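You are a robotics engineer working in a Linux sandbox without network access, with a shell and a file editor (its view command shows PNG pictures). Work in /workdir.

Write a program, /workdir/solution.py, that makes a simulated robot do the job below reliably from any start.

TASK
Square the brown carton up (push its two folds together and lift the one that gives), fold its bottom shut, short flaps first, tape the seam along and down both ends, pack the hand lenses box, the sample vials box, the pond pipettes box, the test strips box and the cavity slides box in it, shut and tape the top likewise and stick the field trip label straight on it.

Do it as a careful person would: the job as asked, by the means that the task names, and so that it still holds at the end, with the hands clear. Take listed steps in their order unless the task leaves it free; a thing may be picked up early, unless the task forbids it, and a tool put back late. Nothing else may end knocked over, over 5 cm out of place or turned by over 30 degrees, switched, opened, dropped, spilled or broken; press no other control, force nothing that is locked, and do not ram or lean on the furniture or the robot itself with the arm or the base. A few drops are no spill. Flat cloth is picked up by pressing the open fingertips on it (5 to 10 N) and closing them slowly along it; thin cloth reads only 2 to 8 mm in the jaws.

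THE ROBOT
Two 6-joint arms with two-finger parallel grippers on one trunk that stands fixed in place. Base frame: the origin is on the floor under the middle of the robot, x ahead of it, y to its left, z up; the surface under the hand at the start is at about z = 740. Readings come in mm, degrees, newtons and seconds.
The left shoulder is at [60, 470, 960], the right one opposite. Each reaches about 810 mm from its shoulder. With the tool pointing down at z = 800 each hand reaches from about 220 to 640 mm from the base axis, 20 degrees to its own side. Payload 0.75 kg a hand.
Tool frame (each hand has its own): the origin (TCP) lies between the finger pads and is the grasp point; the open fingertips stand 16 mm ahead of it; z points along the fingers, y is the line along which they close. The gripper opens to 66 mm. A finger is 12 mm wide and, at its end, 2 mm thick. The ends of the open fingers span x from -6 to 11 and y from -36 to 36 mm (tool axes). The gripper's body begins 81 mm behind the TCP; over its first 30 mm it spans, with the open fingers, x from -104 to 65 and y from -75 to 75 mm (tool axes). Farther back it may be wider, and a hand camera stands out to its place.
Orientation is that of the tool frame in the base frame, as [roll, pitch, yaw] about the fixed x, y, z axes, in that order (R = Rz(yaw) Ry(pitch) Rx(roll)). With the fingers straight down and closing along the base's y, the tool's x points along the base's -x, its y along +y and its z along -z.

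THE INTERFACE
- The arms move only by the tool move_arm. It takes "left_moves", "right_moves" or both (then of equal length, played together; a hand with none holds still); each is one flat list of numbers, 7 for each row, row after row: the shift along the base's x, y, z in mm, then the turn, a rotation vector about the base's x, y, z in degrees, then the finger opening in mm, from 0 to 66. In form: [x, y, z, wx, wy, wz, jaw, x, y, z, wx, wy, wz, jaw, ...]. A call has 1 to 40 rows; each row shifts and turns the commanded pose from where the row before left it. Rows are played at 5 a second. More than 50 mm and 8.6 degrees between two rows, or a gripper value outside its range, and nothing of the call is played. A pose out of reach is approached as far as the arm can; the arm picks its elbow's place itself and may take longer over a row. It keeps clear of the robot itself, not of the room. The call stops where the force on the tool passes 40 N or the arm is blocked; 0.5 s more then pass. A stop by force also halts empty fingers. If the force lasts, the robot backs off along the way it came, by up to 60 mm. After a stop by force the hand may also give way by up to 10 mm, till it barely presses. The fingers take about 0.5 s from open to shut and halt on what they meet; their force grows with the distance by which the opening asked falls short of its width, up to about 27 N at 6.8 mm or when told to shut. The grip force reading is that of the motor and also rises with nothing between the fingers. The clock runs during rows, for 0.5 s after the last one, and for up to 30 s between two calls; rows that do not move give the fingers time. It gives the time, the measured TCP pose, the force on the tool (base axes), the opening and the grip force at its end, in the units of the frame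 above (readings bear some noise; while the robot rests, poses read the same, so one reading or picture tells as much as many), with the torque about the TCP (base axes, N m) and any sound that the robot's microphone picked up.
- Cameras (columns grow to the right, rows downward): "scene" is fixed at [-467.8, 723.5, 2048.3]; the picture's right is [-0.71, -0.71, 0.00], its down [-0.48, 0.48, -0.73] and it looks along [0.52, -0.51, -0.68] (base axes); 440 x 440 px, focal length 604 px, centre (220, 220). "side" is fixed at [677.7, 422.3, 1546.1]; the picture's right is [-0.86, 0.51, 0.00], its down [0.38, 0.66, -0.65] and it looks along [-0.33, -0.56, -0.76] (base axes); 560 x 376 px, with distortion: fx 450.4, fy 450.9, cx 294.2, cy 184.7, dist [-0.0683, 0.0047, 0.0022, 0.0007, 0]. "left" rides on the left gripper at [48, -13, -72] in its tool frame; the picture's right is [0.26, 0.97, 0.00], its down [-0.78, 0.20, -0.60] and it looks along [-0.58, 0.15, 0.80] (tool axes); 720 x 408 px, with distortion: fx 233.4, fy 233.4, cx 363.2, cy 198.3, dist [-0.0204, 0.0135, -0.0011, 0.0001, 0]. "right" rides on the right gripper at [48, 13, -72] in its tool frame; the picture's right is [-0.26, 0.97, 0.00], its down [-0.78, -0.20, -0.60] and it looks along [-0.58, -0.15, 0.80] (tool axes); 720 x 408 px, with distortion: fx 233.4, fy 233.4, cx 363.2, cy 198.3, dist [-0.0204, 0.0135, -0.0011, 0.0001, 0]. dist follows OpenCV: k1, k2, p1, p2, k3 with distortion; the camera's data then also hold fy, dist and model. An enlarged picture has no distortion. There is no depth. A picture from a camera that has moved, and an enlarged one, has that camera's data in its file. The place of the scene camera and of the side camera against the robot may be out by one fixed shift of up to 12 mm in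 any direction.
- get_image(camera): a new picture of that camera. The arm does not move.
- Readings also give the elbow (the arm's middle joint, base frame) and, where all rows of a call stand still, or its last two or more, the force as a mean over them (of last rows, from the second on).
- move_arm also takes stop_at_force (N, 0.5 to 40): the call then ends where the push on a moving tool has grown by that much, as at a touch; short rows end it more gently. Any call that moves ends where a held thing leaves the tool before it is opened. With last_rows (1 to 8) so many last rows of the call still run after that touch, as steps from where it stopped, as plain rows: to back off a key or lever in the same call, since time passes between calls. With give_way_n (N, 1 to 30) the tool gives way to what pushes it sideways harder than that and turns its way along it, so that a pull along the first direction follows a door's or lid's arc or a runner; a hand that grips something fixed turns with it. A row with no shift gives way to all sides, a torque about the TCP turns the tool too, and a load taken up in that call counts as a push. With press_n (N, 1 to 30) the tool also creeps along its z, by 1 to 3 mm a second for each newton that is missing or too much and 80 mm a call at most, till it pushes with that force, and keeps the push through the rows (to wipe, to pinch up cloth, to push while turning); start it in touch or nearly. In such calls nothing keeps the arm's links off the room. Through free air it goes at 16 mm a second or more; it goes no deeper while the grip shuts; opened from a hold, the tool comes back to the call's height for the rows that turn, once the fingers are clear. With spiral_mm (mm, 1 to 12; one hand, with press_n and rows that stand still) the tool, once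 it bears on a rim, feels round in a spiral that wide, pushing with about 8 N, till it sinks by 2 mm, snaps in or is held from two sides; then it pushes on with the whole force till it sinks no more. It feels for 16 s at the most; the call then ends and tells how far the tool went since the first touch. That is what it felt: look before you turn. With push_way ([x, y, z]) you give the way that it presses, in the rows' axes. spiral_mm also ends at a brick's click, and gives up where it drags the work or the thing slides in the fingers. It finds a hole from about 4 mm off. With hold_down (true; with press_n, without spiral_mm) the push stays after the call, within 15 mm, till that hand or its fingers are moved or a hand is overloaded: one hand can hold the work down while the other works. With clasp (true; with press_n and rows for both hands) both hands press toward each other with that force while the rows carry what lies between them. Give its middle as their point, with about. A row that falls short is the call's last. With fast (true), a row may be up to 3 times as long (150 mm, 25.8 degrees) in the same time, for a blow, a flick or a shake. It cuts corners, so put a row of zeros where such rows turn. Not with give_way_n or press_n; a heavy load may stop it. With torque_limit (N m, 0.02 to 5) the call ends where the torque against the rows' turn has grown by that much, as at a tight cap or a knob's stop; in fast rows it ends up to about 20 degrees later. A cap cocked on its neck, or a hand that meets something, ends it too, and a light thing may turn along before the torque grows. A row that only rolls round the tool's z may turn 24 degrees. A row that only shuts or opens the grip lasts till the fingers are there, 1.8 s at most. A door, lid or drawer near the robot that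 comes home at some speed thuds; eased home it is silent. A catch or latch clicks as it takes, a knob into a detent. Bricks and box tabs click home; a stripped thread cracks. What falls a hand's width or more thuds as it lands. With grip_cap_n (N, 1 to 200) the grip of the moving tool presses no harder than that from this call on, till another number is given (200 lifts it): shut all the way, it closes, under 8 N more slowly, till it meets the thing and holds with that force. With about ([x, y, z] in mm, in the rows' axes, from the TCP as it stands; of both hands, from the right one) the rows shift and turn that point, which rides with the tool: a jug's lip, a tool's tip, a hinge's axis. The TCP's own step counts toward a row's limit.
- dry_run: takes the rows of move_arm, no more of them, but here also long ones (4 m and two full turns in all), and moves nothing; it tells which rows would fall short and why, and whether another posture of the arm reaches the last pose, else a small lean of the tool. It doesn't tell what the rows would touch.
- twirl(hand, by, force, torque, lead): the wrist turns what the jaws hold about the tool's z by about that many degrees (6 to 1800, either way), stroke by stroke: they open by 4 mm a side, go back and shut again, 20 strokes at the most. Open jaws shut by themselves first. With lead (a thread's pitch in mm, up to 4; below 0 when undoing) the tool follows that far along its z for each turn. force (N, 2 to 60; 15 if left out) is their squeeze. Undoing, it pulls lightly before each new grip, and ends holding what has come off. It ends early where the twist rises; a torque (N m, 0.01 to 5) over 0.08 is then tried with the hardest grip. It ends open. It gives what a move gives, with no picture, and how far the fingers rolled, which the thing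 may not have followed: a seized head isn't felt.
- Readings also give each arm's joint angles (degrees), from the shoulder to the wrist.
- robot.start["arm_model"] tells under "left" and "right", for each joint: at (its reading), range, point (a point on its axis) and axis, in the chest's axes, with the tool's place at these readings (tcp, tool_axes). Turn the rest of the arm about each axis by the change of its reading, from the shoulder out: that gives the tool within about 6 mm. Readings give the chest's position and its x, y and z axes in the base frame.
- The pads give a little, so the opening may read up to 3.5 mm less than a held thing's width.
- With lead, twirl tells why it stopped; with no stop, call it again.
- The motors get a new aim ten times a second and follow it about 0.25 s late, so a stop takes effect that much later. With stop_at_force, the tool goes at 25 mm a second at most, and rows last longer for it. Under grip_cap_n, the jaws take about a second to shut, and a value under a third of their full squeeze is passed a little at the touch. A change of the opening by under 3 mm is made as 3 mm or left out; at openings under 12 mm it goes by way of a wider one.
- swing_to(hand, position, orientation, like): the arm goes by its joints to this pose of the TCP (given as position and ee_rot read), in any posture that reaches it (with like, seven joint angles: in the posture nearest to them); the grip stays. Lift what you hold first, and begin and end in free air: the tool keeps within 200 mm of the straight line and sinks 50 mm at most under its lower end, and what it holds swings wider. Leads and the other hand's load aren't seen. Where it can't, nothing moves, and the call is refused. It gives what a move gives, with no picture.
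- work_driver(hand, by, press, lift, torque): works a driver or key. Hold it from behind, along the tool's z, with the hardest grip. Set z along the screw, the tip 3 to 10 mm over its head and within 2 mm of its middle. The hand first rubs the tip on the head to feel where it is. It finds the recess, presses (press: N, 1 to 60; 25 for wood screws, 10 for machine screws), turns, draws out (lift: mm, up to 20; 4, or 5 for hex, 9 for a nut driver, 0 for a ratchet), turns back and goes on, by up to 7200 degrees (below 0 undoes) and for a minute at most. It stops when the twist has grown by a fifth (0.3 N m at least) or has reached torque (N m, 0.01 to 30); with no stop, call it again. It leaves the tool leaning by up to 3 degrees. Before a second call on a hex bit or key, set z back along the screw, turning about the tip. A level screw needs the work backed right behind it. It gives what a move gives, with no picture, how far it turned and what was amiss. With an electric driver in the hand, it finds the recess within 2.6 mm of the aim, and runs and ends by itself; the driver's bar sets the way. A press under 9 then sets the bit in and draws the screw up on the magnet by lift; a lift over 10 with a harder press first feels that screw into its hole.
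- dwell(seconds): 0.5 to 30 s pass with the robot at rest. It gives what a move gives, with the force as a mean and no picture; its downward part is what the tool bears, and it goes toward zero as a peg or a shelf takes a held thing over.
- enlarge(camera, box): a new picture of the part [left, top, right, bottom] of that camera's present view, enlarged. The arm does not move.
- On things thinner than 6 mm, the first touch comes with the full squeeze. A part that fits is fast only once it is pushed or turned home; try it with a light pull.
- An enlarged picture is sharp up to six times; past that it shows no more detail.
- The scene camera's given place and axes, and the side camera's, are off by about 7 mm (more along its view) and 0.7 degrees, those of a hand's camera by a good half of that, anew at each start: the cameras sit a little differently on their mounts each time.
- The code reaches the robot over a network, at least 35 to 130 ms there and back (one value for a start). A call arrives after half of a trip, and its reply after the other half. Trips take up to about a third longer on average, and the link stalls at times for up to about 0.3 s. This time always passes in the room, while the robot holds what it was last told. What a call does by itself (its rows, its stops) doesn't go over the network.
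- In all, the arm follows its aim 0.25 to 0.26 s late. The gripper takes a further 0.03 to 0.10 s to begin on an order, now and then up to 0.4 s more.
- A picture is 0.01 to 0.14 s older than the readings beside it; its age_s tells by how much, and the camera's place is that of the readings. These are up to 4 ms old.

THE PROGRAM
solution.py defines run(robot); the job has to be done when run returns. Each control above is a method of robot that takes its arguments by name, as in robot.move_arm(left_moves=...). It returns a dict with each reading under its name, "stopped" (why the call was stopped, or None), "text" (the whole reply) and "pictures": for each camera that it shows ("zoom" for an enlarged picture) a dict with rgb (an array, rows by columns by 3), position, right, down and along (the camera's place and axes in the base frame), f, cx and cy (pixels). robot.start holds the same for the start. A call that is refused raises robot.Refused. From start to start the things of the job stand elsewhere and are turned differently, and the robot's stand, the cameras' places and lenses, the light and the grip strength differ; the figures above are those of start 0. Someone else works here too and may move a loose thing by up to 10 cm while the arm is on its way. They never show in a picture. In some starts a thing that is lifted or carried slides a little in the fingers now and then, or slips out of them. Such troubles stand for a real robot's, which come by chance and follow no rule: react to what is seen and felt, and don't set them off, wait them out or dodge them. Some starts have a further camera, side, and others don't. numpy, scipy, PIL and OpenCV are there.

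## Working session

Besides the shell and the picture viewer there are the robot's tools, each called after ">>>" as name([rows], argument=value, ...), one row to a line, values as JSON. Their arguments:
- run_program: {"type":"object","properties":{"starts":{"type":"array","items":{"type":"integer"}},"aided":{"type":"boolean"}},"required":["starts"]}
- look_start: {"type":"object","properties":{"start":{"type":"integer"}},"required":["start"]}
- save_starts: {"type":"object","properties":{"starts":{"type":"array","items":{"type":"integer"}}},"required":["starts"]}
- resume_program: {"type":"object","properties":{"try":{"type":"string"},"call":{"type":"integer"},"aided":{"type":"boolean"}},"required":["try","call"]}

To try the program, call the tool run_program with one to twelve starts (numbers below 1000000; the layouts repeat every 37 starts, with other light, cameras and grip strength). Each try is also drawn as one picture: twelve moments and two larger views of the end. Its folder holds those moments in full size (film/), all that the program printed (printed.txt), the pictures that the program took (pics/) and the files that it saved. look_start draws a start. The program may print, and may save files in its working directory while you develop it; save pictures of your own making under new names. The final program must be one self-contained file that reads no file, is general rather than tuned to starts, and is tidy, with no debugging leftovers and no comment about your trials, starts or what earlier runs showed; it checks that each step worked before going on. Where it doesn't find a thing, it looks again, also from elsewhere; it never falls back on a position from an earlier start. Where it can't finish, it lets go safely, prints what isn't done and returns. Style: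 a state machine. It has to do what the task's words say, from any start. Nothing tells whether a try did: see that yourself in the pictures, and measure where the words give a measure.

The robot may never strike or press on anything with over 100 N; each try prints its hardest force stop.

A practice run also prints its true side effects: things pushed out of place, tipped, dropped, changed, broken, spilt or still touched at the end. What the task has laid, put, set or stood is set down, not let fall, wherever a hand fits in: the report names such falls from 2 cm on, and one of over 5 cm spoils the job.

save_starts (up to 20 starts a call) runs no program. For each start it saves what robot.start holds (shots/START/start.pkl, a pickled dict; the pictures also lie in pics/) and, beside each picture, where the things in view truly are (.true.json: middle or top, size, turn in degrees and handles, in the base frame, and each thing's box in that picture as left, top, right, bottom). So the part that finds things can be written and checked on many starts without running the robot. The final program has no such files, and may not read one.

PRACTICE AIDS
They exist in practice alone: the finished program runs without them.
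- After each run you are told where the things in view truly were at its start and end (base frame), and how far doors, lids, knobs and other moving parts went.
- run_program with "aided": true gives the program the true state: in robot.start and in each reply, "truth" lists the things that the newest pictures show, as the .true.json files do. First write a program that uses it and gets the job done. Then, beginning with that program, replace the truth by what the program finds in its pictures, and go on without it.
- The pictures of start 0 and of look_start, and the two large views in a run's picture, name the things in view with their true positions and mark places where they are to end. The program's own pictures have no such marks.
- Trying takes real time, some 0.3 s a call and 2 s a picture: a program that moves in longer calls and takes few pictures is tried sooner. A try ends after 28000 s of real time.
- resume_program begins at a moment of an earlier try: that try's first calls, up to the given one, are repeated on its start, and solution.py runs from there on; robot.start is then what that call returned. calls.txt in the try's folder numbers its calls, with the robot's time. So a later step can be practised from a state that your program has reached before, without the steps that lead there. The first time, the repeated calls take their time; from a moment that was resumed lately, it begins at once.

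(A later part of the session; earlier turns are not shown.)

```bash
cd /workdir && sed -n 520,870p src/job.py
```

```text
        if self.carton.end == "bottom":
            self.pinch_long_flap("left", near)
            arc = [on_long_flap("left", B, a) for a in np.linspace(near, 78, 8)[1:]]
        else:
            arc = [on_near_flap(B, a, force=np.interp(a - near, [0, 20], [0, 4.5])) for a in np.linspace(near, 90, 11)]
            self.begin("left", [shifted(on_near_flap(B, near, 22), 60 * Z)] + arc, SHUT)
            rig.move(left=on_near_flap(B, near, 14), step=20)
        if wedged:
            rig.move(right=wedge(B, OPEN / 2, -29, -4 * Z, w, 12), step=4, turn=2)
        rig.move(left=arc, step=8, hold=1)
        self.carton = self.carton.folded(near=78, left=88, right=88)
        peek(self)  # dev
        if wedged:
            rig.move(right=wedge(B, OPEN / 2, -20, w=w), jaw={"right": 54}, step=3)
            self.exits["right"] = [(54, wedge(B, OPEN / 2, 100, w=w))]
            self.leave("right")
        self.busy.clear()
        self.measure_carton(flaps=25.0)
        if self.carton.upper["near"] < 50:
            raise Trouble("the near flap does not lie over the short ones")
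        return "fold_far_flap"

    def fold_far_flap(self):
        rig, B, far = self.rig, self.carton.rim, self.carton.upper["far"]
        self.pinch_long_flap("right", far)
        rig.move(right=[on_long_flap("right", B, a) for a in np.linspace(far, 78, 11)[1:]], step=10, hold=1)
        if "left" in self.exits:
            self.leave("left")
        else:
            rig.move(left=shifted(rig.left.pose, 70 * Z), step=15)
        self.carton = self.carton.folded(near=45, far=45)
        self.begin("left", [holding_down(B, 12, z) for z in (65, 0)], SHUT)
        rig.move(left=holding_down(B, 12, 12, -4 * Z), step=10)
        del self.exits["right"]
        rig.grip("right", 10)
        rig.move(right=on_long_flap("right", B, 78, 150), step=10)
        rig.move(left=holding_down(B, 12, 0, -12 * Z), right=shifted(on_long_flap("right", B, 78, 170), 90 * Z), step=20, hold=1)
        return "check_flaps"

    def hold_flaps(self):
        """Presses both long flaps down where they have sprung up."""
        B = self.carton.rim
        self.begin("left", [holding_down(B, 24, z) for z in (60, 25)], SHUT)
        B = self.confirm_carton(flaps=0.0)
        self.rig.move(left=[holding_down(B, 24, 25), holding_down(B, 12, 10), holding_down(B, 12, 0, -12 * Z)], step=10, hold=1)
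        return "check_flaps"

    def check_flaps(self):
        self.busy.add("left")
        B = self.measure_carton(self.carton.with_flaps((90, 90, 90, 90)), flaps=25.0)
        proud = self.rig.left.pose[2, 3] - holding_down(B, 12)[2, 3]
        log("   proud", proud)  # dev
        if proud > 8 or self.carton.upper["far"] < 65:
            self.done.discard(f"fold the {self.carton.end} shut")
            raise Trouble("the flaps do not lie flat")
        self.carton = self.carton.with_flaps((90, 90, 90, 90))
        self.done.add(f"fold the {self.carton.end} shut")
        return "fetch_gun"

    # The tape

    @property
    def hold(self):
        """The gun's pose in the right tool frame, but for its play between the pads."""
        return gun_in_hand(*(self.hang * (1, 0, 1, 1, 1)))

    def watch_gun(self, unsure=False):
        if abs(self.rig.right.width - 22) > 4:
            raise Trouble("the gun has left the jaws")
        hang = self.eyes.gun_in_hand(self.hang, unsure)
        if hang is not None:
            self.hang, self.load["right"] = hang, apply(gun_in_hand(*hang), GUN_SKIN)
        elif unsure:
            raise Trouble("the gun does not show in the jaws")

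    def lift_gun(self, rearward):
        """Lifts the gun about its nose with a light grip, so that it swings in the jaws till it hangs well for taping."""
        rig = self.rig

        def way(G):
            G, back = G @ pose(None, -rearward * X), max(G[0, 3] - 370, 60)
            return [*(lifting_gun(G, 0, lift=z) for z in (110, 40, 2)), *(lifting_gun(G, a, a / 3) for a in range(10, 61, 10)),
                    lifting_gun(G, 60, 20, 32), *(lifting_gun(G, 60, lean, 110, back) for lean in (24, 32, 40, 48))]

        self.begin("right", way(self.gun), 45.0)
        self.gun = self.find_level("gun", self.gun)
        poses = way(self.gun)
        self.begin("right", poses, 45.0)
        rig.move(right=poses[1:3], step=20, hold=1)
        rig.settle("right", tries=1, within=2.0)
        if abs(rig.grip("right", SHUT, rows=6, grip_cap_n=GUN_SWING_N) - 22) > 3:
            raise Trouble("the gun's handle is not in the jaws")
        self.hang = vec(14, 0, 0, 0, 0)
        rig.move(right=poses[3:9], step=20, turn=3)
        rig.move(right=poses[9], step=5)
        rig.move(right=poses[10], step=12, turn=2)
        for T in poses[11:]:
            rig.move(right=T, turn=1.5, hold=3)
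            self.watch_gun(unsure=True)
            if self.hang[0] > 17:
                break
        rig.grip("right", SHUT, rows=6, grip_cap_n=FULL_GRIP_N)
        self.watch_gun()

    def fetch_gun(self):
        for rearward in (4, 8, 6):
            self.lift_gun(rearward)
            if 12 < self.hang[0] < 33:
                return "tape_left_wall"
            self.return_gun()
        raise Trouble("the gun does not hang well in the jaws")

    def gun_at(self, u, z, rake, push=0.0, way=0.0):
        """The gun with its roller at (u, z), and its push: toward the right, turned down by `way` degrees."""
        B = self.carton.rim
        return shifted(gun_on_seam(B, u, z, rake), self.aside * B[:3, 1]), B[:3, :3] @ rot(Y, way) @ X * (push + self.firmer * (push > 0))

    def roll(self, *stops, step=8, braced=False):
        """Takes the roller through such stops, and trims the commands that follow by what it misses of the last."""
        rig, B = self.rig, self.carton.rim
        guns = [self.gun_at(*stop) for stop in stops]
        against = [bracing(B, force=np.linalg.norm(force)) for _, force in guns] if braced else None
        rig.move(left=against, right=[carrying_gun(shifted(G, self.trim), self.hold, force) for G, force in guns],
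                 step=step, turn=4, hold=1)
        (G, force), roller = guns[-1], apply(self.hold, GUN_ROLLER)
        miss = apply(holding_gun(G, self.hold, force), roller) - apply(rig.right.pose, roller)
        log("   miss", B[:3, :3].T @ miss, B[:3, :3].T @ self.trim, self.firmer, end=" ")  # dev
        trace_gun(self, stops[-1], B)  # dev
        miss -= force * (miss @ force) / max(force @ force, 1e-6)
        if np.linalg.norm(miss) > 22:
            raise Trouble("something holds the tape gun up")
        self.trim = np.clip(self.trim + 0.7 * miss, -14, 14)

    def lay_tape(self, *stops, **how):
        """Rolls to each stop, and presses harder at the last one till the tape is heard to take."""
        self.rig.sounds.clear()
        DEV["heard"] = 0  # dev
        for stop in stops:
            self.roll(stop, **how)
        while "rip" not in self.rig.sounds and self.firmer < 3:
            self.firmer += 1
            self.roll(stops[-1], **how)
        return "rip" in self.rig.sounds

    def hover(self, *stops, **how):
        """Takes the roller through free air, and trims its place at the last stop."""
        self.firmer = min(self.tries["check_tape", len(self.done)], 2)
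        self.roll(*stops, **how)
        self.roll(stops[-1])

    def tape_left_wall(self):
        """Sets the roller on the left wall, rolls it up and sets it on the seam."""
        rig, end, top = self.rig, ROLLER_END, ROLLER_TOP
        self.trim = 25 * self.carton.rim[:3, 1]
        over = [self.gun_at(*stop) for stop in ((190, 55, 62), (0, 70, 55), (-90, 60, 55))]
        rig.move(right=[carrying_gun(shifted(G, self.trim), self.hold, force) for G, force in over], step=24, turn=4)
        self.trim = np.zeros(3)
        self.roll((-end - 25, 25, 64), (-end - 22, -20, 78), step=24)
        self.watch_gun(unsure=True)
        B = self.confirm_carton(flaps=0.0)
        self.hover((-end - 10, -46, 83), step=10)
        if self.carton.end == "bottom":
            rig.move(left=holding_down(B, 12, 0, vec(-2, 0, -19)))
        self.lay_tape((-end, -46, 83, 6), step=3)
        self.roll((-end, -46, 83, 6))
        self.lay_tape((-end, -26, 81, 6), (-end, -6, 78, 6), step=4)
        self.roll((-end - 3, 0, 78), (-end - 2, top + 6, 77), (-106, top + 9, 76), step=6)
        for self.aside in dict.fromkeys((self.aside, 7, -7, 0)):
            self.hover((-91, top + 8, 75), step=6)
            if self.lay_tape((-90, top, 75, 9, 90), step=4):
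                break
        else:
            raise Trouble("the tape does not take on the seam")
        self.watch_gun()
        u, w, z = apply(inverse(self.measure_carton(flaps=0.0)) @ rig.right.pose @ gun_in_hand(*self.hang), GUN_ROLLER)
        log("   roller", u, w, z)  # dev
        if u < -106 or abs(w) > 16 or z > top + 10:
            raise Trouble("the roller does not stand on the seam")
        return "tape_seam"

    def tape_seam(self):
        """Rolls the tape along the seam, while the left hand holds the carton beside it."""
        rig, B = self.rig, self.carton.rim
        rig.move(left=[holding_down(B, 12, 0, -3 * Z), holding_down(B, 12, 20), holding_down(B, -48, 25),
                       holding_down(B, -48, 0, -12 * Z)], step=12, hold=1)
        for u, rake, push in ((-65, 67, 10), (-40, 58, 10), (-10, 48, 9.5), (20, 39, 9), (48, 29, 9), (74, 18, 8)):
            self.lay_tape((u, ROLLER_TOP, rake, push, 90))
        rig.move(left=[holding_down(B, -48, 0, -3 * Z), holding_down(B, -48, 45)])
        return "tape_right_wall"

    def tape_right_wall(self):
        """Rolls the tape to the seam's end and down the right wall, and cuts it there; the left hand backs the carton."""
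        rig, end, top = self.rig, ROLLER_END, ROLLER_TOP
        self.begin("left", [bracing(self.carton.rim, off, z) for off, z in ((25, 60), (0, 0))], SHUT)
        self.watch_gun()
        B = self.confirm_carton(flaps=0.0)
        rig.move(left=[bracing(B, 20), bracing(B, 3)], step=15)
        self.lay_tape((97, top, 13, 8, 90), step=5)
        self.hover((100, top + 3, 12), (end + 2, top + 2, 12), (end + 9, top - 4, 12), step=6)
        self.roll((end + 8, -15, 13), step=6)
        self.lay_tape((end, -29, 16, 7, 180), step=3, braced=True)
        self.lay_tape((end, -51, 24, 7, 180), step=4, braced=True)
        for stop in ((end, -52, 40, 6, 180), (end, -54, 54, 4.5, 180), (end + 2, -54, 62, 4, 180)):
            self.roll(stop, braced=True)
        rig.move(left=bracing(B, 8), right=carrying_gun(gun_on_seam(B, end + 12, -52, 60), self.hold, 0 * Z), step=5)
        rig.move(left=[bracing(B, 20), bracing(B, 30, 60)], step=15, turn=4,
                 right=[carrying_gun(gun_on_seam(B, *stop), self.hold, 0 * Z) for stop in ((end + 30, -50, 60), (end + 60, 20, 70))])
        self.busy.clear()
        return "put_gun_back"

    def return_gun(self):
        """Takes the gun away from the carton and lays it where it was, if it is still in the jaws."""
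        rig, G = self.rig, self.gun
        lean = max(self.hang[0] + 20, 20)
        first = 90 + self.hang[0] - lean

        def lowering(angle, lift=0.0):
            T = lifting_gun(G, angle, lean * angle / first, lift)
            return shifted(T, -self.hang[3] * rot(G[:3, 1], angle) @ G[:3, 0])

        if clearance(apply(rig.right.goal @ self.hold, GUN_SKIN), self.things("gun")) < 25:
            with contextlib.suppress(Trouble):
                rig.move(right=shifted(rig.right.goal, 70 * Z), step=12)
        if abs(rig.right.width - 22) < 4:
            self.begin("right", [lowering(first, 70), lowering(first), lowering(0)], without=["gun"])
            rig.move(right=lowering(first, 14), step=16)
            rig.move(right=[lowering(a, 4) for a in np.linspace(first, 0, 8)], step=14, hold=1)
            rig.settle("right", tries=1, within=3.0)
            rig.grip("right", 45)
            rig.move(right=lowering(0, 110))
        self.hang = None
        self.load.pop("right", None)

    def put_gun_back(self):
        self.return_gun()
        self.gun = self.find_level("gun", self.gun)
        return "check_tape"

    def check_tape(self):
        """Looks at both end walls and at the seam between them."""
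        self.park("left")
        self.eyes.seen = []
        for hand in HANDS:
            self.begin(hand, [facing_end_wall(hand, self.carton.rim)], OPEN)
            self.eyes.glance(self.carton.rim[:3, 3], 360, keep=True)
        self.carton = self.eyes.carton(self.carton, flaps=0.0, doubt=5.0) or self.carton
        bare = self.eyes.bare_places(self.carton)
        if bare:
            raise Trouble("there is no tape on " + ", ".join(bare))
        self.done.add(f"tape the {self.carton.end}")
        return "turn_upright" if self.carton.end == "bottom" else "fetch_label"

    # The label

    def plan_label(self):
        """A hand, a grip and a side of the seam that serve at the feeder and on the carton."""
        B, fingers = self.carton.rim, hand_skin(LABEL_JAW)
        at_feeder, at_carton = self.things("label"), self.things()
        for grip in label_grips():
            taking = [round_label(self.label, grip, 45), round_label(self.label, grip), holding_label(self.label, grip, 85, 45)]
            if min(clearance(apply(T, fingers), at_feeder) for T in taking) < 3:
                continue
            for hand, w in itertools.product(HANDS[::-1], (34, -34)):
                L = label_place(B, hand, w)
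                laying = [holding_label(L, grip, 100), holding_label(L, grip), holding_label(L, grip, 40, 50)]
                pressing = [on_label(OTHER[hand], L, y, z) for y, z in ((90, 60), (-6, 0))]
                if (min(best_posture(*way)[1] for way in ((hand, taking), (hand, laying), (OTHER[hand], pressing))) > 3
                        and clearance(apply(laying[1], HAND_SKIN), at_carton) > 5):
                    return hand, grip, w
        raise Trouble("no hand can take the label")

    def fetch_label(self):
        """Pinches the end of the label that stands out from the feeder, and peels the label off."""
        rig = self.rig
        self.park(*HANDS)
        self.label = before = self.find_level("label", self.label)
        hand, grip, w = self.plan_label()
        log("   label plan", hand, w, grip[0], grip[1][:3, 2] * 10)  # dev
        self.begin(hand, [round_label(before, grip, back) for back in (45, 0)], LABEL_JAW)
        self.busy.add(hand)
        self.label = L = self.find_level("label", before)
        if gap(before, L)[0] > 14:
            raise Trouble("the label is not where it was")
        rig.move(**{hand: [round_label(L, grip, back) for back in (20, 0)]}, step=8, hold=1)
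        rig.settle(hand)
        rig.move(**{hand: holding_label(L, grip, 2)}, jaw={hand: 14}, step=4, hold=1)
        rig.grip(hand, SHUT, grip_cap_n=FULL_GRIP_N)
        peek_label(self, hand)  # dev
        rig.move(**{hand: [holding_label(L, grip, *at) for at in ((15, 2), (45, 20), (85, 45))]}, step=8)
        self.eyes.glance(L[:3, 3], 300)
        if self.eyes.label_at(L) is not None:
            raise Trouble("the label is still on the feeder")
        self.label_plan, self.load[hand] = (hand, grip, w), apply(inverse(grip[1]), skin(-LABEL_HALF - 12 * Z, LABEL_HALF))
        return "lay_label"

    def lay_label(self):
        """Lays the label on the carton, far end first."""
        rig, (hand, grip, w) = self.rig, self.label_plan
        L, other = label_place(self.carton.rim, hand, w), OTHER[hand]
        self.busy.add(hand)
        self.begin(hand, [holding_label(L, grip, height) for height in (100, 0)])
        self.begin(other, [on_label(other, L, y, z) for y, z in ((90, 60), (-6, 0))], SHUT)
        L = label_place(self.confirm_carton(flaps=0.0), hand, w)
        pinch = self.find("label", lambda: self.eyes.label_in_hand(hand, grip[1]), rig.arms[hand].pose[:3, 3], 260)
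        grip = grip[0], pinch
        self.begin(other, [on_label(other, L, y, z) for y, z in ((90, 60), (-6, 0))], SHUT)
        rig.move(**{hand: holding_label(L, grip, 75)}, step=10, hold=1)
        rig.settle(hand)
        rig.move(**{hand: [holding_label(L, grip, height) for height in (60, 45, 30, 15, 3)]}, step=4, hold=1)
        self.label_plan = hand, grip, w
        peek_label(self, hand)  # dev
        return "press_label"

    def dab(self, hand, L, places):
        for y in places:
            self.rig.move(**{hand: [self.rig.arms[hand].goal if y == places[0] else on_label(hand, L, y + 8, 10),
                                    on_label(hand, L, y, 10)]}, step=12)
            self.rig.move(**{hand: on_label(hand, L, y, force=8)}, step=5, hold=2)

    def press_label(self):
        """The other hand presses the label on and holds it while the fingers come free; they then press their end on."""
        rig, (hand, grip, w) = self.rig, self.label_plan
        L, other = label_place(self.carton.rim, hand, w), OTHER[hand]
        self.label_plan, self.stuck = None, inverse(self.carton.rim) @ L
        del self.load[hand]
        self.dab(other, L, (42, 26, 10, -5))
        rig.grip(hand, 12)
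        rig.move(**{hand: [holding_label(L, grip, 1, back) for back in (8, 36)]}, step=3, hold=1)
        rig.move(**{hand: holding_label(L, grip, 40, 50)}, step=8)
        peek_label(self, hand)  # dev
        rig.move(**{other: [on_label(other, L, -5, 10), on_label(other, L, 60, 60)]}, step=12)
        self.busy.clear()
        self.park(other)
        self.begin(hand, [on_label(hand, L, -10, z) for z in (50, 0)], SHUT)
        self.dab(hand, L, (-10, -26, -42))
        rig.move(**{hand: [on_label(hand, L, -42, z) for z in (10, 60)]}, step=12)
        return "check_label"

    def check_label(self):
        self.park(*HANDS)
        B = self.measure_carton(flaps=0.0)
        L = self.find("label", lambda: self.eyes.label_at(B @ self.stuck), B[:3, 3], 300)
        log("   label on carton", apply(inverse(B), L[:3, 3]), wrap(yaw_of(L) - yaw_of(B), 90))  # dev
        if abs(wrap(yaw_of(L) - yaw_of(B), 90)) < 5:
            self.done.add("stick the label on straight")
```

```bash
cd /workdir && cat src/head.py src/rig.py src/worker.py
```

```text
"""Sets up a carton, packs five boxes in it, tapes it shut and labels it."""
import collections
import contextlib
import itertools
import re

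import cv2


HANDS = ("left", "right")
OPEN, SHUT = 66.0, 0.0
TIP = 16.0
TABLE = 740.0
LONGEST_ROW = 47.0, 8.2
FRICTION = vec(0.14, 0.75, 0.35, 0.22, 0.2, 0.17)


class Trouble(Exception):
    """A step has not worked."""


class Arm:
    """One arm: what its motors read, and where it truly is once its offsets are known."""

    def __init__(self, hand, reply):
        self.hand = hand
        self.offsets = np.zeros(6)
        self.mount = np.eye(4)
        self.jaw = OPEN
        self.update(reply)
        self.restart()

    def update(self, reply):
        turn = Rotation.from_euler("xyz", reply[self.hand + "_ee_rot"], degrees=True).as_matrix()
        self.read = pose(turn, reply[self.hand + "_position"])
        rough = np.delete(np.array(reply[self.hand + "_joint angles"], float), 2)
        fine = nearest_posture(self.hand, self.read, rough)
        self.read_joints = fine if fine is not None and np.abs(fine - rough).max() < 0.3 else rough
        self.force = np.array(reply[self.hand + "_force"], float)
        self.width = reply[self.hand + "_grip_width"]
        self.squeeze = reply[self.hand + "_gripper_force"]

    def restart(self):
        """Takes the place where the arm stands as its command."""
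        self.lead = np.zeros(6)
        self.aim = self.read_joints.copy()
        self.sent = self.aim - sag(self.hand, self.aim)
        self.told = forward(self.hand, self.sent)[0]

    def row_to(self, q):
        """The row that takes the command to these joint angles, rounded as the robot rounds it."""
        T = forward(self.hand, q)[0]
        shift, turn = (T - self.told)[:3, 3].round(1), rotvec(T[:3, :3] @ self.told[:3, :3].T).round(2)
        self.sent, self.told = q, pose(from_rotvec(turn) @ self.told[:3, :3], self.told[:3, 3] + shift)
        return [*shift.tolist(), *turn.tolist(), self.jaw]

    @property
    def joints(self):
        return self.read_joints + self.offsets

    @property
    def pose(self):
        return forward(self.hand, self.joints)[0]

    @property
    def goal_joints(self):
        return self.aim + self.offsets

    @property
    def goal(self):
        return forward(self.hand, self.goal_joints)[0]


class Rig:
    """The robot, moved in true poses."""

    def __init__(self, robot):
        self.robot = robot
        self.arms = {hand: Arm(hand, robot.start) for hand in HANDS}
        self.left, self.right = self.arms["left"], self.arms["right"]
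        self.sounds = []

    def call(self, name, **arguments):
        try:
            reply = getattr(self.robot, name)(**arguments)
        except self.robot.Refused as refusal:
            raise Trouble(f"a call was refused: {refusal}") from None
        if "left_position" in reply:
            for arm in self.arms.values():
                arm.update(reply)
        self.sounds += re.findall("[a-z]+", str(reply.get("heard", "")))
        return reply

    def play(self, tracks, **options):
        """Plays lists of joint angles, as the motors count them."""
        arms, rows = [self.arms[hand] for hand in tracks], []
        last = np.array([arm.sent for arm in arms])
        for ends in map(np.array, zip(*tracks.values())):
            gaps = [gap(forward(hand, a)[0], forward(hand, b)[0]) for hand, a, b in zip(tracks, last, ends)]
            rows += list(np.linspace(last, ends, 2 + int(np.max(np.array(gaps) / LONGEST_ROW)))[1:])
            last = ends
        for first in range(0, len(rows), 40):
            moves = {hand + "_moves": [] for hand in tracks}
            for row in rows[first:first + 40]:
                for arm, q in zip(arms, row):
                    moves[arm.hand + "_moves"] += arm.row_to(q)
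            reply = self.call("move_arm", **moves, **options)
            why = reply["stopped"] or next((str(v) for key, v in reply.items() if "out of reach" in key), None)
            if why:
                for arm in arms:
                    arm.restart()
                raise Trouble(f"a move fell short: {why}")

    def drive(self, tracks, hold=0, **options):
        """Plays lists of true joint angles, each joint commanded ahead by what its friction costs."""
        sent = {}
        for hand, track in tracks.items():
            arm, rows = self.arms[hand], []
            last = arm.goal_joints
            for q in track + [track[-1]] * hold:
                arm.lead = np.clip(arm.lead + 2 * (q - last), -FRICTION, FRICTION)
                arm.aim, last = q - arm.offsets, q
                rows.append(arm.aim - sag(hand, q) + arm.lead)
            sent[hand] = rows
        self.play(sent, **options)

    def renew(self, hand):
        """Gives a hand in free air its command anew, since a stop leaves that known only roughly."""
        arm = self.arms[hand]
        angles = Rotation.from_matrix(arm.told[:3, :3]).as_euler("xyz", degrees=True)
        self.call("swing_to", hand=hand, position=arm.told[:3, 3].tolist(), orientation=angles.tolist(),
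                  like=np.insert(arm.sent, 2, 0).tolist())

    def move(self, left=None, right=None, step=30.0, turn=6.0, jaw=None, hold=0, **options):
        """Straight moves through a pose or a list of poses for each hand, in steps of so many mm and degrees a row."""
        paths = {hand: [p] if isinstance(p, np.ndarray) else list(p)
                 for hand, p in zip(HANDS, (left, right)) if p is not None}
        for hand, opening in (jaw or {}).items():
            self.arms[hand].jaw = float(opening)
            paths.setdefault(hand, [self.arms[hand].goal])
        tracks = {hand: [self.arms[hand].goal_joints] for hand in paths}
        at = {hand: self.arms[hand].goal for hand in paths}
        for leg in range(max(len(path) for path in paths.values())):
            to = {hand: path[min(leg, len(path) - 1)] for hand, path in paths.items()}
            gaps = np.array([gap(at[hand], to[hand]) for hand in paths]) / (step, turn)
            count = max(1, int(np.ceil(gaps.max() - 1e-6)))
            for hand, track in tracks.items():
                for k in range(1, count + 1):
                    q = nearest_posture(hand, blend(at[hand], to[hand], k / count), track[-1])
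                    if q is None or np.any(q < JOINT_LOW - 3) or np.any(q > JOINT_HIGH + 3):
                        raise Trouble(f"the {hand} arm cannot reach {to[hand][:3, 3].round()}")
                    track.append(q)
            at = to
        self.drive({hand: track[1:] for hand, track in tracks.items()}, hold, **options)

    def sweep(self, ways, hold=0):
        """Moves arms by their joints through lists of true postures."""
        tracks = {hand: [self.arms[hand].goal_joints] for hand in ways}
        for ends in zip(*ways.values()):
            count = 1.0
            for (hand, track), end in zip(tracks.items(), ends):
                poses = [forward(hand, q)[0] for q in np.linspace(track[-1], end, 13)]
                gaps = np.array([gap(A, B) for A, B in zip(poses, poses[1:])]) / (38.0, 6.5)
                count = max(count, 12 * gaps.max(), np.abs(end - track[-1]).max() / 9.0)
            for track, end in zip(tracks.values(), ends):
                track += list(np.linspace(track[-1], end, int(np.ceil(count)) + 1)[1:])
        self.drive({hand: track[1:] for hand, track in tracks.items()}, hold)

    def settle(self, *hands, tries=2, within=1.0):
        """Works off what the hands still lack of their goals."""
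        for _ in range(tries):
            tracks = {}
            for hand in hands:
                arm = self.arms[hand]
                if gap(arm.pose, arm.goal)[0] > within:
                    lack = np.clip(arm.goal_joints - arm.joints, -1.5, 1.5)
                    arm.lead = arm.lead + lack
                    tracks[hand] = [arm.sent + lack]
            if not tracks:
                return
            self.play(tracks)

    def grip(self, hand, opening, rows=3, **options):
        arm = self.arms[hand]
        arm.jaw = float(opening)
        self.play({hand: [arm.sent] * rows}, **options)
        return arm.width

    def look(self, camera, box=None):
        if box is None:
            picture = self.call("get_image", camera=camera)["pictures"][camera]
        else:
            picture = self.call("enlarge", camera=camera, box=[int(v) for v in box])["pictures"]["zoom"]
        return View(picture, self.arms.get(camera))


OTHER = dict(zip(HANDS, HANDS[::-1]))
FEEDER = (-62, -27, -80), (62, 96, 1)


class Worker:
    """Knows where the things are, looks for them, and moves the arms among them."""

    def __init__(self, rig, eyes):
        self.rig, self.eyes = rig, eyes
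        self.carton, self.boxes, self.gun, self.label, self.edge = None, {}, None, None, None
        self.load, self.exits, self.busy = {}, {}, set()

    def box_blocks(self, *left_out):
        return [block(T, -BOXES[name] / 2, BOXES[name] / 2) for name, T in self.boxes.items() if name not in left_out]

    def things(self, *left_out):
        """The fixed and the loose things as obstacles."""
        blocks = FIXTURES + self.box_blocks(*left_out)
        if self.carton and "carton" not in left_out:
            blocks += self.carton.blocks()
        if self.gun is not None and "gun" not in left_out:
            blocks += [block(self.gun, *part) for part in GUN_PARTS]
        if self.label is not None:
            blocks.append(block(self.label, *FEEDER))
            if "label" not in left_out:
                blocks += moved(LABEL_WHOLE, self.label)
        return blocks

    def go(self, hand, joints, jaw=None, without=()):
        arm, other = self.rig.arms[hand], self.rig.arms[OTHER[hand]]
        blocks = self.things(*without) + arm_blocks(other.hand, other.joints, other.width)
        on_tool = np.vstack([hand_skin(max(arm.width, jaw or 0)), self.load.get(hand, np.zeros((0, 3)))])
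        way = find_way(hand, arm.goal_joints, joints, on_tool, blocks)
        arm.jaw = arm.jaw if jaw is None else float(jaw)
        self.rig.sweep({hand: way})

    def begin(self, hand, poses, jaw=None, without=()):
        """Brings a hand through free air to the first of these poses, in a posture that serves for all of them."""
        joints, spare = best_posture(hand, poses)
        if spare < -2:
            raise Trouble(f"the {hand} arm cannot reach {poses[0][:3, 3].round()}")
        self.go(hand, joints, jaw, without)

    def park(self, *hands):
        for hand in hands:
            if np.abs(self.rig.arms[hand].goal_joints - PARKED[hand]).max() > 3:
                self.go(hand, PARKED[hand])

    def look_out(self, hand, T):
        """Brings a hand to a pose that keeps well clear of everything, if it does."""
        joints, spare = best_posture(hand, [T])
        other = self.rig.arms[OTHER[hand]]
        blocks = self.things() + arm_blocks(other.hand, other.joints, other.width)
        if spare < 3 or clearance(arm_skin(hand, joints, hand_skin(OPEN)), blocks) < 40:
            return False
        with contextlib.suppress(Trouble):
            self.go(hand, joints, OPEN)
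            return True
        return False

    def find(self, name, finder, point, size, fresh=True):
        """What a finder makes of pictures from here or, failing that, from elsewhere."""
        if fresh:
            self.eyes.glance(point, size)
        found = finder()
        nearer = sorted(set(HANDS) - self.busy, key=lambda hand: np.linalg.norm(point - SHOULDER[hand]))
        outlooks = [(hand, T, point) for pair in zip(*(lookouts(hand, point) for hand in nearer)) for hand, T in zip(nearer, pair)]
        outlooks += [(hand, T, at) for hand in nearer for y in (150, 480) for at in [vec(420, SIDE[hand] * y, TABLE)]
                     for T in itertools.islice(lookouts(hand, at), 0, None, 3)]
        for hand, T, at in outlooks:
            if found is None and self.look_out(hand, T):
                log("   lookout", name, hand)  # dev
                self.eyes.glance(at, size + 300, keep=True)
                found = finder()
        if found is None:
            raise Trouble(f"the {name} is not to be seen")
        return found

    def find_carton(self, *guesses, size=480, **doubts):
        def finder():
            return next(filter(None, (self.eyes.carton(guess, **doubts) for guess in guesses)), None)

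        self.carton = guesses[0]
        self.carton = self.find("carton", finder, self.carton.pose[:3, 3], size)

    def measure_carton(self, guess=None, **doubts):
        """Measures the carton as well as can be while the hands stay where they are; gives its rim frame."""
        guess = guess or self.carton
        self.eyes.glance(guess.pose[:3, 3], 480)
        found = self.eyes.carton(guess, doubt=5.0, **doubts)
        if not (found or self.eyes.carton(guess, share=0.3, doubt=20.0, **doubts)):
            raise Trouble("the carton does not show where it should")
        self.carton = found or guess
        return self.carton.rim

    def confirm_carton(self, **doubts):
        """Looks again before the hands touch the carton; gives its rim frame."""
        distance, turn = gap(self.carton.rim, self.measure_carton(**doubts))
        if distance > 14 or turn > 6:
            raise Trouble("the carton is not where it was")
        return self.carton.rim

    def find_box(self, name, fresh=True):
        guess = self.boxes.get(name)
        hiding = self.carton.blocks() + self.box_blocks(name)
        point = vec(400, 150, TABLE) if guess is None else guess[:3, 3]
        self.boxes[name] = self.find(name + " box", lambda: self.eyes.box(name, guess, hiding), point, 260, fresh)

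    def find_level(self, kind, guess, fresh=True):
        point = np.append(np.mean(ANYWHERE[kind], axis=0), TABLE) if guess is None else guess[:3, 3]
        return self.find(kind, lambda: self.eyes.level_thing(kind, guess), point, {"gun": 400, "label": 200}[kind], fresh)

    def leave(self, hand):
        """Takes a hand out of the work by the way that was noted when it went in: jaw openings, each with its poses."""
        for jaw, poses in self.exits.pop(hand, ()):
            if jaw != self.rig.arms[hand].jaw:
                self.rig.grip(hand, jaw)
            self.rig.move(**{hand: poses}, step=10)

    def draw_back(self, hand):
        """Opens a hand a little and takes it away from the work: back along its fingers, unless they lie flat, and up."""
        arm = self.rig.arms[hand]
        with contextlib.suppress(Trouble):
            self.leave(hand)
        if arm.jaw < 10 and arm.width > 1:
            with contextlib.suppress(Trouble):
                self.rig.grip(hand, min(arm.width + 14, OPEN), grip_cap_n=FULL_GRIP_N)
        flat = arm.width < 1 and arm.pose[2, 2] > -0.55
        for shift in (40 * Z if flat else 10 * Z - 50 * arm.pose[:3, 2], 70 * Z):
            if clearance(apply(arm.pose, hand_skin(arm.width)), self.things()) < 40:
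                with contextlib.suppress(Trouble):
                    self.rig.move(**{hand: [arm.pose, shifted(arm.pose, shift)]}, step=12)
```

```bash
cd /workdir && cat src/moves.py src/room.py src/model.py
```

```text
BOX_GRIP_N, GUN_SWING_N, FULL_GRIP_N, LABEL_JAW = 12, 15, 200, 32.0


def pushing(hand, T, force, point=FINGERTIP):
    """The command with which the hand stands at T and exerts this force at a point of its tool frame."""
    return loaded(hand, T, (np.asarray(force, float), apply(T, point)))


def on_flat_carton(F, z=0.0, force=0.0):
    """The open right fingertips, upright on the middle of the flat carton whose foot frame is F."""
    return pushing("right", F @ placed(frame(-Z, x=-Y), FINGERTIP, (82, 0, 2 * CARD + 6.5 + z)), -force * Z)


def chisel(hand, F, u, z, force=(0, 0, 0)):
    """A fingertip set against a fold of the lying carton, whose foot frame is F."""
    axes, tip = (aimed(0, 55, -90), FINGERTIP) if hand == "left" else (aimed(180, 55, 90), FINGERTIP - Y * OPEN / 2)
    return pushing(hand, F @ placed(axes, tip, (u, -25, z)), F[:3, :3] @ force, tip)


def raised_fold(F, angle, push=0.0, bend=0.0, off=0.0):
    """The right fingertip in the fold that gives, at this angle of the end wall, pushing toward the other fold."""
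    out, onward = rot(Y, -angle) @ X, rot(Y, -angle) @ Z
    u, _, z = vec(LONG / 2, 0, CARD) + out * (SHORT + off)
    toward = -unit(X * LONG + out * SHORT) if not bend else -out
    return chisel("right", F, u, z, toward * push + onward * bend)


def clasp(hand, C, grip, dip=0.0, force=0.0, off=0.0):
    """Both fingertips on an end wall of the carton, whose middle frame is C; grip is their place and roll."""
    v, w, roll = grip
    inward = -SIDE[hand] * X
    axes = rot(Z, SIDE[hand] * dip) @ frame(inward, x=-Y) @ rot(Z, SIDE[hand] * roll)
    T = C @ placed(axes, FINGERTIP, vec(0, v, w) - inward * (LONG / 2 + CARD + off))
    return pushing(hand, T, C[:3, :3] @ inward * force)


def on_flap_top(B, angle, radius=50.0):
    """The right jaws round the free edge of the upper left short flap; B is the rim frame."""
    return B @ pose(rot(Y, angle), (-LONG / 2 - 2, 0, -CARD)) @ placed(frame(-Z, x=-Y), FINGERTIP, (0, 0, radius))


def on_left_flap(B, angle, off=0.0, force=0.0):
    """The left fingertips on the outer face of the upper left short flap."""
    flap = rot(Y, angle)
    at = vec(-LONG / 2 - 2, 0, -CARD) + flap @ vec(-2 - off, 0, 46)
    axes = aimed(0, np.interp(angle, [-50, 0, 90], [15, 25, 42]))
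    return pushing("left", B @ placed(axes, FINGERTIP, at), B[:3, :3] @ flap @ X * force)


def wedge(B, u, z, force=(0, 0, 0), w=19.0, lean=5.0):
    """The open right fingers, upright between the short flaps, with the right tip at this place."""
    tip = FINGERTIP - Y * OPEN / 2
    return pushing("right", B @ placed(rot(X, -lean) @ frame(-Z, x=-Y), tip, (u, w, z)), B[:3, :3] @ force, tip)


def on_right_flap(B, angle, w, off=0.0, force=0.0):
    """The right tip of the wedge on the upper right short flap: on its free edge while that leans outward."""
    flap = rot(Y, -angle)
    point = vec(2 + off, 0, FLAP if angle < 0 else FLAP - 16)
    u, _, z = vec(LONG / 2 + 2, 0, -CARD - 18 * (angle < 0)) + flap @ point
    return wedge(B, u, z, rot(Y, -max(angle, 0)) @ X * -force, w)


def on_near_flap(B, angle, off=0.0, force=0.0):
    """The edge of the left fingers on the outer face of the near long flap."""
    flap, edge = rot(X, -angle), FINGERTIP + 5 * X
    at = vec(0, -SHORT / 2 - 2, 0) + flap @ vec(-50, -2 - off, 58)
    return pushing("left", B @ placed(frame(heading(0, 45), x=Y), edge, at), B[:3, :3] @ flap @ Y * force, edge)


def on_long_flap(hand, B, angle, u=84.0, radius=52.0):
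    """The jaws round the side edge of an upper long flap: the left hand's is the near one, the right hand's the far one."""
    hinge = B @ pose(rot(Z, 90 - 90 * SIDE[hand])) @ pose(rot(X, angle), (0, SHORT / 2 + 2, 0))
    return hinge @ placed(aimed(180, 15, 180), FINGERTIP, (u, 0, radius))


def holding_down(B, w, z=0.0, force=(0, 0, 0)):
    """The shut left fingers, lying flat on the shut flaps: across the seam as squarely as the arm can, or beside it."""
    u, yaws, dip = (-2, range(70, 63, -1), 22.5) if w > 0 else (-25, [28], 20)
    poses = [B @ placed(aimed(yaw, dip, 90), FINGERTIP, (u, w, CARD / 2 + 25 - dip + z)) for yaw in yaws]
    T = next((T for T in poses if best_posture("left", [T])[1] > 8), poses[-1])
    return pushing("left", T, B[:3, :3] @ force, vec(5, 0, -25))


def bracing(B, off=0.0, z=0.0, force=0.0):
    """The shut left fingers against the middle of the left wall."""
    T = B @ placed(aimed(0, 22), FINGERTIP, (-LONG / 2 - CARD - off, 0, z - 36))
    return pushing("left", T, B[:3, :3] @ X * force)


def gun_in_hand(swing, pitch=0.0, twist=0.0, along=0.0, across=0.0):
    """The gun's pose in the tool frame: with a swing of -90 as it is picked up, with none along the fingers."""
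    axes = frame(-Z, x=-X) @ rot(Z, pitch) @ rot(X, twist)
    return pose(rot(Y, 90 + swing), PINCH) @ placed(axes, GUN_GRIP - (along, 0, 12 + across), (0, 0, 0))


def gun_on_seam(B, u, z, rake):
    """The gun with its roller's middle at this place in the plane of the seam and its handle `rake` above level."""
    return B @ placed(frame(Y, x=rot(Y, -rake) @ -X), GUN_ROLLER, (u, 0, z))


def holding_gun(G, hold, force):
    """The hand that has the gun at G while its roller exerts this force; the gun gives a little in the jaws."""
    roller, middle, pivot = apply(G, [GUN_ROLLER, GUN_MASS_AT, GUN_GRIP])
    torque = G[:3, 2] @ (np.cross(roller - pivot, -force) + np.cross(middle - pivot, -GUN_WEIGHT * Z)) / 1000
    pitch = np.sign(torque) * np.interp(abs(torque), [0, 0.55, 0.85, 2.0], [0, 2.0, 5.8, 6.5])
    return G @ pose(None, GUN_GRIP) @ pose(rot(Z, -pitch)) @ pose(None, -GUN_GRIP) @ inverse(hold)


def carrying_gun(G, hold, force):
    """The command that brings the soft arm to that pose."""
    roller, middle = apply(G, [GUN_ROLLER, GUN_MASS_AT])
    return loaded("right", holding_gun(G, hold, force), (GUN_WEIGHT * Z, middle), (force, roller))


def lifting_gun(G, angle, lean=0.0, lift=0.0, back=0.0):
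    """The right hand on the handle of the gun that lies at G, raised about its nose by this angle and then lifted."""
    T = G @ inverse(gun_in_hand(-90))
    pinch = apply(G @ pose(rot(Y, angle), GUN_NOSE), apply(inverse(G) @ T, PINCH) - GUN_NOSE)
    return placed(rot(G[:3, 1], -lean) @ T[:3, :3], PINCH, pinch + lift * Z - back * G[:3, 0])


def in_flap(B, side, angle, force=0.0, lift=0.0):
    """A fingertip on the inner face of an upper flap that leans outward by this angle; the hand and its command."""
    hand, out, hinge, axes = {"left": ("left", -X, (-LONG / 2, 0, -CARD), aimed(10, 65)),
                              "right": ("right", X, (LONG / 2, 0, -CARD), aimed(170, 65)),
                              "near": ("left", -Y, (-25, -SHORT / 2, 0), aimed(35, 58)),
                              "far": ("right", Y, (-25, SHORT / 2, 0), aimed(200, 70))}[side]
    flap = rot(np.cross(Z, out), angle)
    return pushing(hand, B @ placed(axes, FINGERTIP, hinge + flap @ Z * 48 + Z * lift), B[:3, :3] @ flap @ out * force)


def box_grips(size, upright=False):
    """Ways to take a box, the plainest first: the tool in the box's frame before and after the jaws have squared it."""
    def tool(twist, tip, lean, turn):
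        axes = rot(Z, twist) @ rot(Y, lean) @ rot(X, tip) @ frame(-Z, x=X) @ rot(Z, turn)
        return placed(axes, FINGERTIP, (0, 0, size[2] / 2 - 14))

    twists, tips, leans = (np.union1d(a, np.negative(a)) for a in ((0, 12, 24, 32, 38), (0, 7, 14), (0, 15, 30, 42, 50)))
    ways = itertools.product(twists, tips, leans, (0, 180))
    for twist, tip, lean, turn in sorted(ways, key=lambda w: abs(w[0]) / 6 + abs(w[1]) / 4 + abs(w[2]) / 15):
        if upright and (tip or lean) or size[1] / np.cos(np.radians(twist)) + abs(twist) / 5 > 59:
            continue
        yield tool(twist, tip, lean, turn), tool(0, 0, lean, turn)


def box_pushes(T, size):
    """Ways of the shut left fingers that turn the box at T by a push on a long side, the shortest turn first."""
    out = heading(bearing("left", T[:3, 3]))
    across = T[:3, 1] * np.sign(T[:3, 1] @ out)
    farther = T[:3, 0] * np.sign(T[:3, 0] @ out)
    for most, along, dip, swerve in itertools.product((65, 35), (farther, -farther), (55, 47, 40), (0, 18, -18)):
        pivot, axis = T[:3, 3] - 0.2 * size[0] * along, np.cross(along, across)
        arm = (0.7 * size[0] - 14) * along - size[1] / 2 * across
        angle = np.clip(np.degrees(np.arccos(along @ out)) - 20, 20, most)
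        tips = [pivot + arm - 16 * across + 50 * Z, pivot + arm - 16 * across]
        tips += [pivot + rot(axis, a) @ arm for a in np.linspace(0, angle, 5)]
        yield [placed(aimed(bearing("left", at) + swerve, dip, 90), FINGERTIP, at) for at in tips + [tips[-1] - 15 * out + 50 * Z]]


def packed(B, name):
    """The place of a box in the carton whose rim frame is B."""
    u, w, floor = PACKING[name]
    return B @ pose(rot(Z, 90), (u, w, floor - WALL + BOXES[name][2] / 2))


def label_grips():
    """Ways to pinch the label's free end, the plainest first: how far that is bent up, and the tool in its frame."""
    ways = itertools.product((30, 38, 46, 54, 62), (0, 15, -15, 30, -30, 45, -45), (90, -90))
    for dip, swerve, roll in sorted(ways, key=lambda way: abs(way[0] - 44) / 8 + abs(way[1]) / 12):
        yield dip, placed(aimed(90 + swerve, 0, roll), FINGERTIP, LABEL_PINCH)


def label_place(B, hand, w):
    """Where the label is to lie, with its pinched end toward this hand's side; B is the rim frame."""
    return B @ pose(rot(Z, 90 * SIDE[hand]), (0, w, CARD / 2 + 0.5))


def round_label(L, grip, back=0.0):
    """The open jaws round the free end of the label at L."""
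    return placed(holding_label(L, grip)[:3, :3], FINGERTIP + back * Z, apply(L, LABEL_PINCH))


def holding_label(L, grip, height=0.0, back=0.0):
    """The hand on the bent-up end of the label, whose bend is so high over its place L and whose far end over its own."""
    dip, pinch = grip
    length = LABEL_HALF[1] - LABEL_BEND[1]
    drawn = length - np.sqrt(length ** 2 - min(height, length * np.sin(np.radians(dip + 6))) ** 2)
    return L @ placed(rot(X, -dip), LABEL_BEND, LABEL_BEND + (0, drawn - back, height)) @ pinch


def on_label(hand, L, y, z=0.0, force=0.0):
    """The shut fingers on the middle line of the label at L, coming from this hand's side."""
    T = placed(aimed(bearing(hand, L[:3, 3]) + 10 * SIDE[hand], 46, 90), FINGERTIP, apply(L, (0, y, z + 1)))
    return pushing(hand, T, -force * Z)


def lookouts(hand, point):
    """Poses from which a hand's camera has a point in sight beside the fingers."""
    for turn, dip, far in ((0, 60, 260), (30, 80, 260), (-30, 45, 300), (0, 40, 380)):
        yield placed(aimed(bearing(hand, point) + turn, dip), (-40, 0, far), point)


def facing_end_wall(hand, B):
    """The hand with its camera on the end wall of its own side and on the seam."""
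    return B @ pose(rot(Z, 90 - 90 * SIDE[hand])) @ placed(aimed(180, 48), (48, 13 * SIDE[hand], -72), (260, 0, 70))


def block(T, low, high):
    """An obstacle: the box between two corners in the frame T."""
    low, high = np.asarray(low, float), np.asarray(high, float)
    return inverse(T @ pose(None, (low + high) / 2)), (high - low) / 2


def skin(low, high, spacing=30.0):
    """Points on the faces of a box."""
    axes = [np.linspace(a, b, int(np.ceil((b - a) / spacing)) + 1) for a, b in zip(low, high)]
    points = np.array(list(itertools.product(*axes)))
    return points[(np.isclose(points, low) | np.isclose(points, high)).any(1)]


def distances(points, blocks):
    """The distance from each obstacle (rows) to each point; below zero inside one."""
    into, half = map(np.array, zip(*blocks))
    d = np.abs(into[:, :3, :3] @ points.T + into[:, :3, 3:]) - half[..., None]
    return np.sqrt((np.maximum(d, 0) ** 2).sum(1)) + np.minimum(d.max(1), 0)


def clearance(points, blocks):
    return distances(points, blocks).min()


HAND_PARTS = [((-35, -70, -105), (35, 70, -72)), ((35, -30, -85), (65, 30, -58)),
              ((-110, -25, -135), (-55, 25, -92)), ((-35, -35, -230), (35, 35, -105))]
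HAND_SKIN = np.vstack([skin(*part, spacing=24.0) for part in HAND_PARTS])
FIXTURES = [block(np.eye(4), (-500, -1200, 0), (1200, 1200, TABLE)),
            block(np.eye(4), (-300, -700, 0), (183, 700, 842))]


def hand_skin(jaw):
    """Points on a hand, in its tool frame."""
    depth = np.array([0.0, 12.0, 25.0, 45.0, 70.0])
    fingers = [(x, side * y, TIP - d) for d in depth for side in (-1, 1)
               for x in (-0.38 * d, 10 + 0.3 * d) for y in (jaw / 2, jaw / 2 + 1 + min(0.44 * d, 27))]
    return np.vstack([fingers, HAND_SKIN])


def forearm(hand, q):
    _, elbow, wrist = forward(hand, q)
    return pose(frame(wrist - elbow, x=np.cross(Z, wrist - SHOULDER[hand])), elbow)


FOREARM_PART = (-28, -28, -30), (28, 28, FOREARM)
FOREARM_SKIN = skin(*FOREARM_PART, spacing=60.0)


def arm_skin(hand, q, on_tool):
    return np.vstack([apply(forward(hand, q)[0], on_tool), apply(forearm(hand, q), FOREARM_SKIN)])


def arm_blocks(hand, q, jaw):
    T = forward(hand, q)[0]
    fingers = (-20, -jaw / 2 - 20, -72), (28, jaw / 2 + 20, TIP)
    return [block(T, *part) for part in HAND_PARTS + [fingers]] + [block(forearm(hand, q), *FOREARM_PART)]


def detours(hand, start, end):
    """Ways from one posture to another, the plainest first."""
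    def raised(q, by):
        return np.clip(q - vec(0, by, 0, 0, 0, 0), JOINT_LOW + 20, JOINT_HIGH)

    def backed(q, back, up):
        T = forward(hand, q)[0]
        other = nearest_posture(hand, shifted(T, up * Z - back * T[:3, 2]), q)
        return other if other is not None and joint_margin(other) > 0 else q

    for back, up in ((0, 0), (0, 70), (70, 20), (110, 70)):
        a, b = backed(start, back, up), backed(end, back, up)
        yield [start, a, b, end]
        for by in (10, 22, 36):
            yield [start, a, raised((a + b) / 2, by), b, end]
            yield [start, a, raised(a, by), raised(b, by), b, end]
        for by in (0, 15, 30):
            yield [start, a, raised(a, by), raised(PARKED[hand], by), raised(b, by), b, end]


def find_way(hand, start, end, on_tool, blocks):
    """Postures to pass through so that the arm keeps 25 mm from each obstacle, or less near an end that lies close to it."""
    def spare(q):
        return distances(arm_skin(hand, q, on_tool), blocks).min(1)

    ends = [(forward(hand, q)[0][:3, 3], spare(q) - 3) for q in (start, end)]

    def lack(q):
        """Zero with all the room that is needed, one with the least that will do."""
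        at = forward(hand, q)[0][:3, 3]
        needed = np.minimum(*(np.minimum(room + 0.2 * np.linalg.norm(at - place), 25) for place, room in ends))
        return ((needed - spare(q)) / np.maximum(needed - 6, 3)).max()

    best, least = None, 1.0
    for way in detours(hand, start, end):
        way, worst = [b for a, b in zip(way, way[1:]) if np.abs(b - a).max() > 0.01] or [end], -np.inf
        steps = (q for a, b in zip([start] + way, way)
                 for q in np.linspace(a, b, 2 + int(np.abs((b - a) * (1, 1, 0.8, 0.5, 0.5, 0.25)).max() / 2))[1:])
        for q in steps:
            worst = max(worst, lack(q))
            if worst >= least:
                break
        else:
            best, least = way, worst
        if least <= 0:
            break
    if best is None:
        raise Trouble(f"the {hand} hand has no free way")
    if least > 0: log("   tight way", hand, least)  # dev
    return best


PARKED = {"left": vec(15, -30, 115, 0, 80, 0), "right": vec(-5, -30, 115, 0, 80, 0)}
SURVEY = {"left": [(61, 41, 41, 0, 86, 1), (47, 35, 52, 4, 96, 57), (50, -2, 98, -3, 80, 41), (70, 5, 105, -45, 70, -8),
                   (54, 6, 102, -19, 44, -85), (19, 2, 96, -9, 79, -110), (29, 3, 90, -3, 91, -31), (21, 10, 98, 51, 100, 2),
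                   (41, 10, 99, 23, 67, -32), (35, 28, 64, 30, 100, -11)],
          "right": [(-18, -9, 112, -1, 82, -8), (1, 2, 95, -4, 85, -59), (35, -1, 111, -37, 36, -90), (50, 10, 95, -45, 80, -45),
                    (44, -21, 140, -5, 26, 8), (37, -15, 110, -2, 81, 27), (47, 26, 63, 3, 100, 18), (47, 29, 64, 0, 87, 107),
                    (33, 14, 97, 37, 71, 70), (10, 7, 101, 50, 81, 85)]}


WALL, FLAP, CARD = 91.0, 70.0, 4.0
LONG, SHORT = 210.0, 140.0
BOXES = {"hand lenses": vec(86, 52, 32), "sample vials": vec(80, 54, 34), "pond pipettes": vec(104, 38, 28),
         "test strips": vec(78, 40, 26), "cavity slides": vec(82, 32, 22)}
PACKING = {"hand lenses": (-41, 0, 6), "sample vials": (30, 0, 6), "pond pipettes": (-1, -4, 39),
           "test strips": (-53, -16, 38), "cavity slides": (48, -16, 40)}
GUN_PARTS = [((-153, -30, -14), (-15, -6, 14)), ((-16, -50, -29), (93, 63, 29)), ((90, -63, -29), (154, -10, 29))]
GUN_SKIN = np.vstack([skin(*part) for part in GUN_PARTS])
GUN_GRIP, GUN_ROLLER, GUN_NOSE = vec(-78, -18, 0), vec(142, -51, 1), vec(154, 0, -29)
GUN_MASS_AT, GUN_WEIGHT, ROLLER_RADIUS = vec(15, -5, 0), 6.0, 12.0
ROLLER_END, ROLLER_TOP = LONG / 2 + CARD + ROLLER_RADIUS, CARD / 2 + ROLLER_RADIUS
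FINGERTIP = vec(5, 0, 16.5)
PINCH = vec(5, 0, 12)
LABEL_HALF, LABEL_BEND, LABEL_PINCH = vec(32, 50, 0.2), vec(0, -17, 0), vec(0, -37, 0)
MAT = TABLE + 1.0
SIDES = ("front", "right", "back", "left")


class Carton:
    """The carton: u runs along its front wall, v toward its top flaps, w toward its back wall."""

    ROLL = {"lying": 0.0, "bottom up": -90.0, "upright": 90.0}

    def __init__(self, stance, x, y, yaw, opening=90.0, bottom=(0, 0, 0, 0), top=(0, 0, 0, 0)):
        self.stance, self.x, self.y, self.yaw, self.opening = stance, x, y, yaw, opening
        self.flaps = {"bottom": np.array(bottom, float), "top": np.array(top, float)}

    def but(self, **changes):
        return Carton(**{**dict(stance=self.stance, x=self.x, y=self.y, yaw=self.yaw, opening=self.opening),
                         **self.flaps, **changes})

    def with_flaps(self, angles):
        return self.but(**{self.end: angles})

    def opened(self, angle):
        """The lying carton with its front wall in the same place and its end walls at another angle."""
        other = self.but(opening=angle)
        x, y = (self.pose + self.foot - other.foot)[:2, 3]
        return other.but(x=x, y=y)

    @property
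    def end(self):
        """Which end is the upper one."""
        return "top" if self.stance == "upright" else "bottom"

    @property
    def order(self):
        """Which of the upper flaps are the near, the far, the left and the right one."""
        return [2, 0, 3, 1] if self.stance == "upright" else [0, 2, 3, 1]

    @property
    def upper(self):
        return dict(zip(("near", "far", "left", "right"), self.flaps[self.end][self.order]))

    def folded(self, **angles):
        """The carton with some of its upper flaps at other angles."""
        return self.with_flaps(np.array(list({**self.upper, **angles}.values()))[np.argsort(self.order)])

    @property
    def pose(self):
        """The frame in the middle of the four walls."""
        height = {"lying": CARD + SHORT / 2 * np.sin(np.radians(self.opening)),
                  "bottom up": WALL / 2 + FLAP + 2, "upright": WALL / 2 + 2}[self.stance]
        return pose(rot(Z, self.yaw) @ rot(X, self.ROLL[self.stance]), (self.x, self.y, MAT + height))

    @property
    def rim(self):
        """The level frame between the hinges of the upper long flaps: x along the seam, y away from the robot."""
        return pose(rot(Z, self.yaw), self.pose[:3, 3] + Z * WALL / 2)

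    @property
    def foot(self):
        """The level frame under the middle of the front wall of the lying carton."""
        return pose(rot(Z, self.yaw), vec(self.x, self.y, MAT)) @ pose(None, -X * self.slant[0] / 2)

    @property
    def slant(self):
        return rot(Y, -self.opening) @ X * SHORT

    def panels(self):
        """Each wall and flap by name, as a frame and two corners of a box in it."""
        corner, C, panels = -(X * LONG + self.slant) / 2, self.pose, {}
        for k, (side, edge) in enumerate(zip(SIDES, (X * LONG, self.slant, -X * LONG, -self.slant))):
            along, half = unit(edge), np.linalg.norm(edge) / 2
            W = C @ pose(np.column_stack([along, Y, np.cross(along, Y)]), corner + edge / 2)
            reach = WALL / 2 - CARD * (k % 2)
            panels[side] = W, (-half, -reach, -CARD), (half, reach, 0)
            for end, sign in (("bottom", -1), ("top", 1)):
                hinge = W @ pose(rot(X, sign * self.flaps[end][k]), (0, sign * reach, -CARD / 2))
                panels[side, end] = (hinge, (3 - half, min(0, sign * FLAP), -CARD / 2),
                                     (half - 3, max(0, sign * FLAP), CARD / 2))
            corner = corner + edge
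        return panels

    def corners(self):
        return np.vstack([apply(T, list(itertools.product(*zip(low, high)))) for T, low, high in self.panels().values()])

    def blocks(self):
        """The carton as obstacles: the walls with all between them, and each flap."""
        half = vec(LONG + abs(self.slant[0]), WALL, self.slant[2]) / 2 + (CARD, 0, CARD)
        flaps = [block(T, np.subtract(low, 2), np.add(high, 2)) for name, (T, low, high) in self.panels().items() if name not in SIDES]
        return [block(self.pose, -half, half)] + flaps
```

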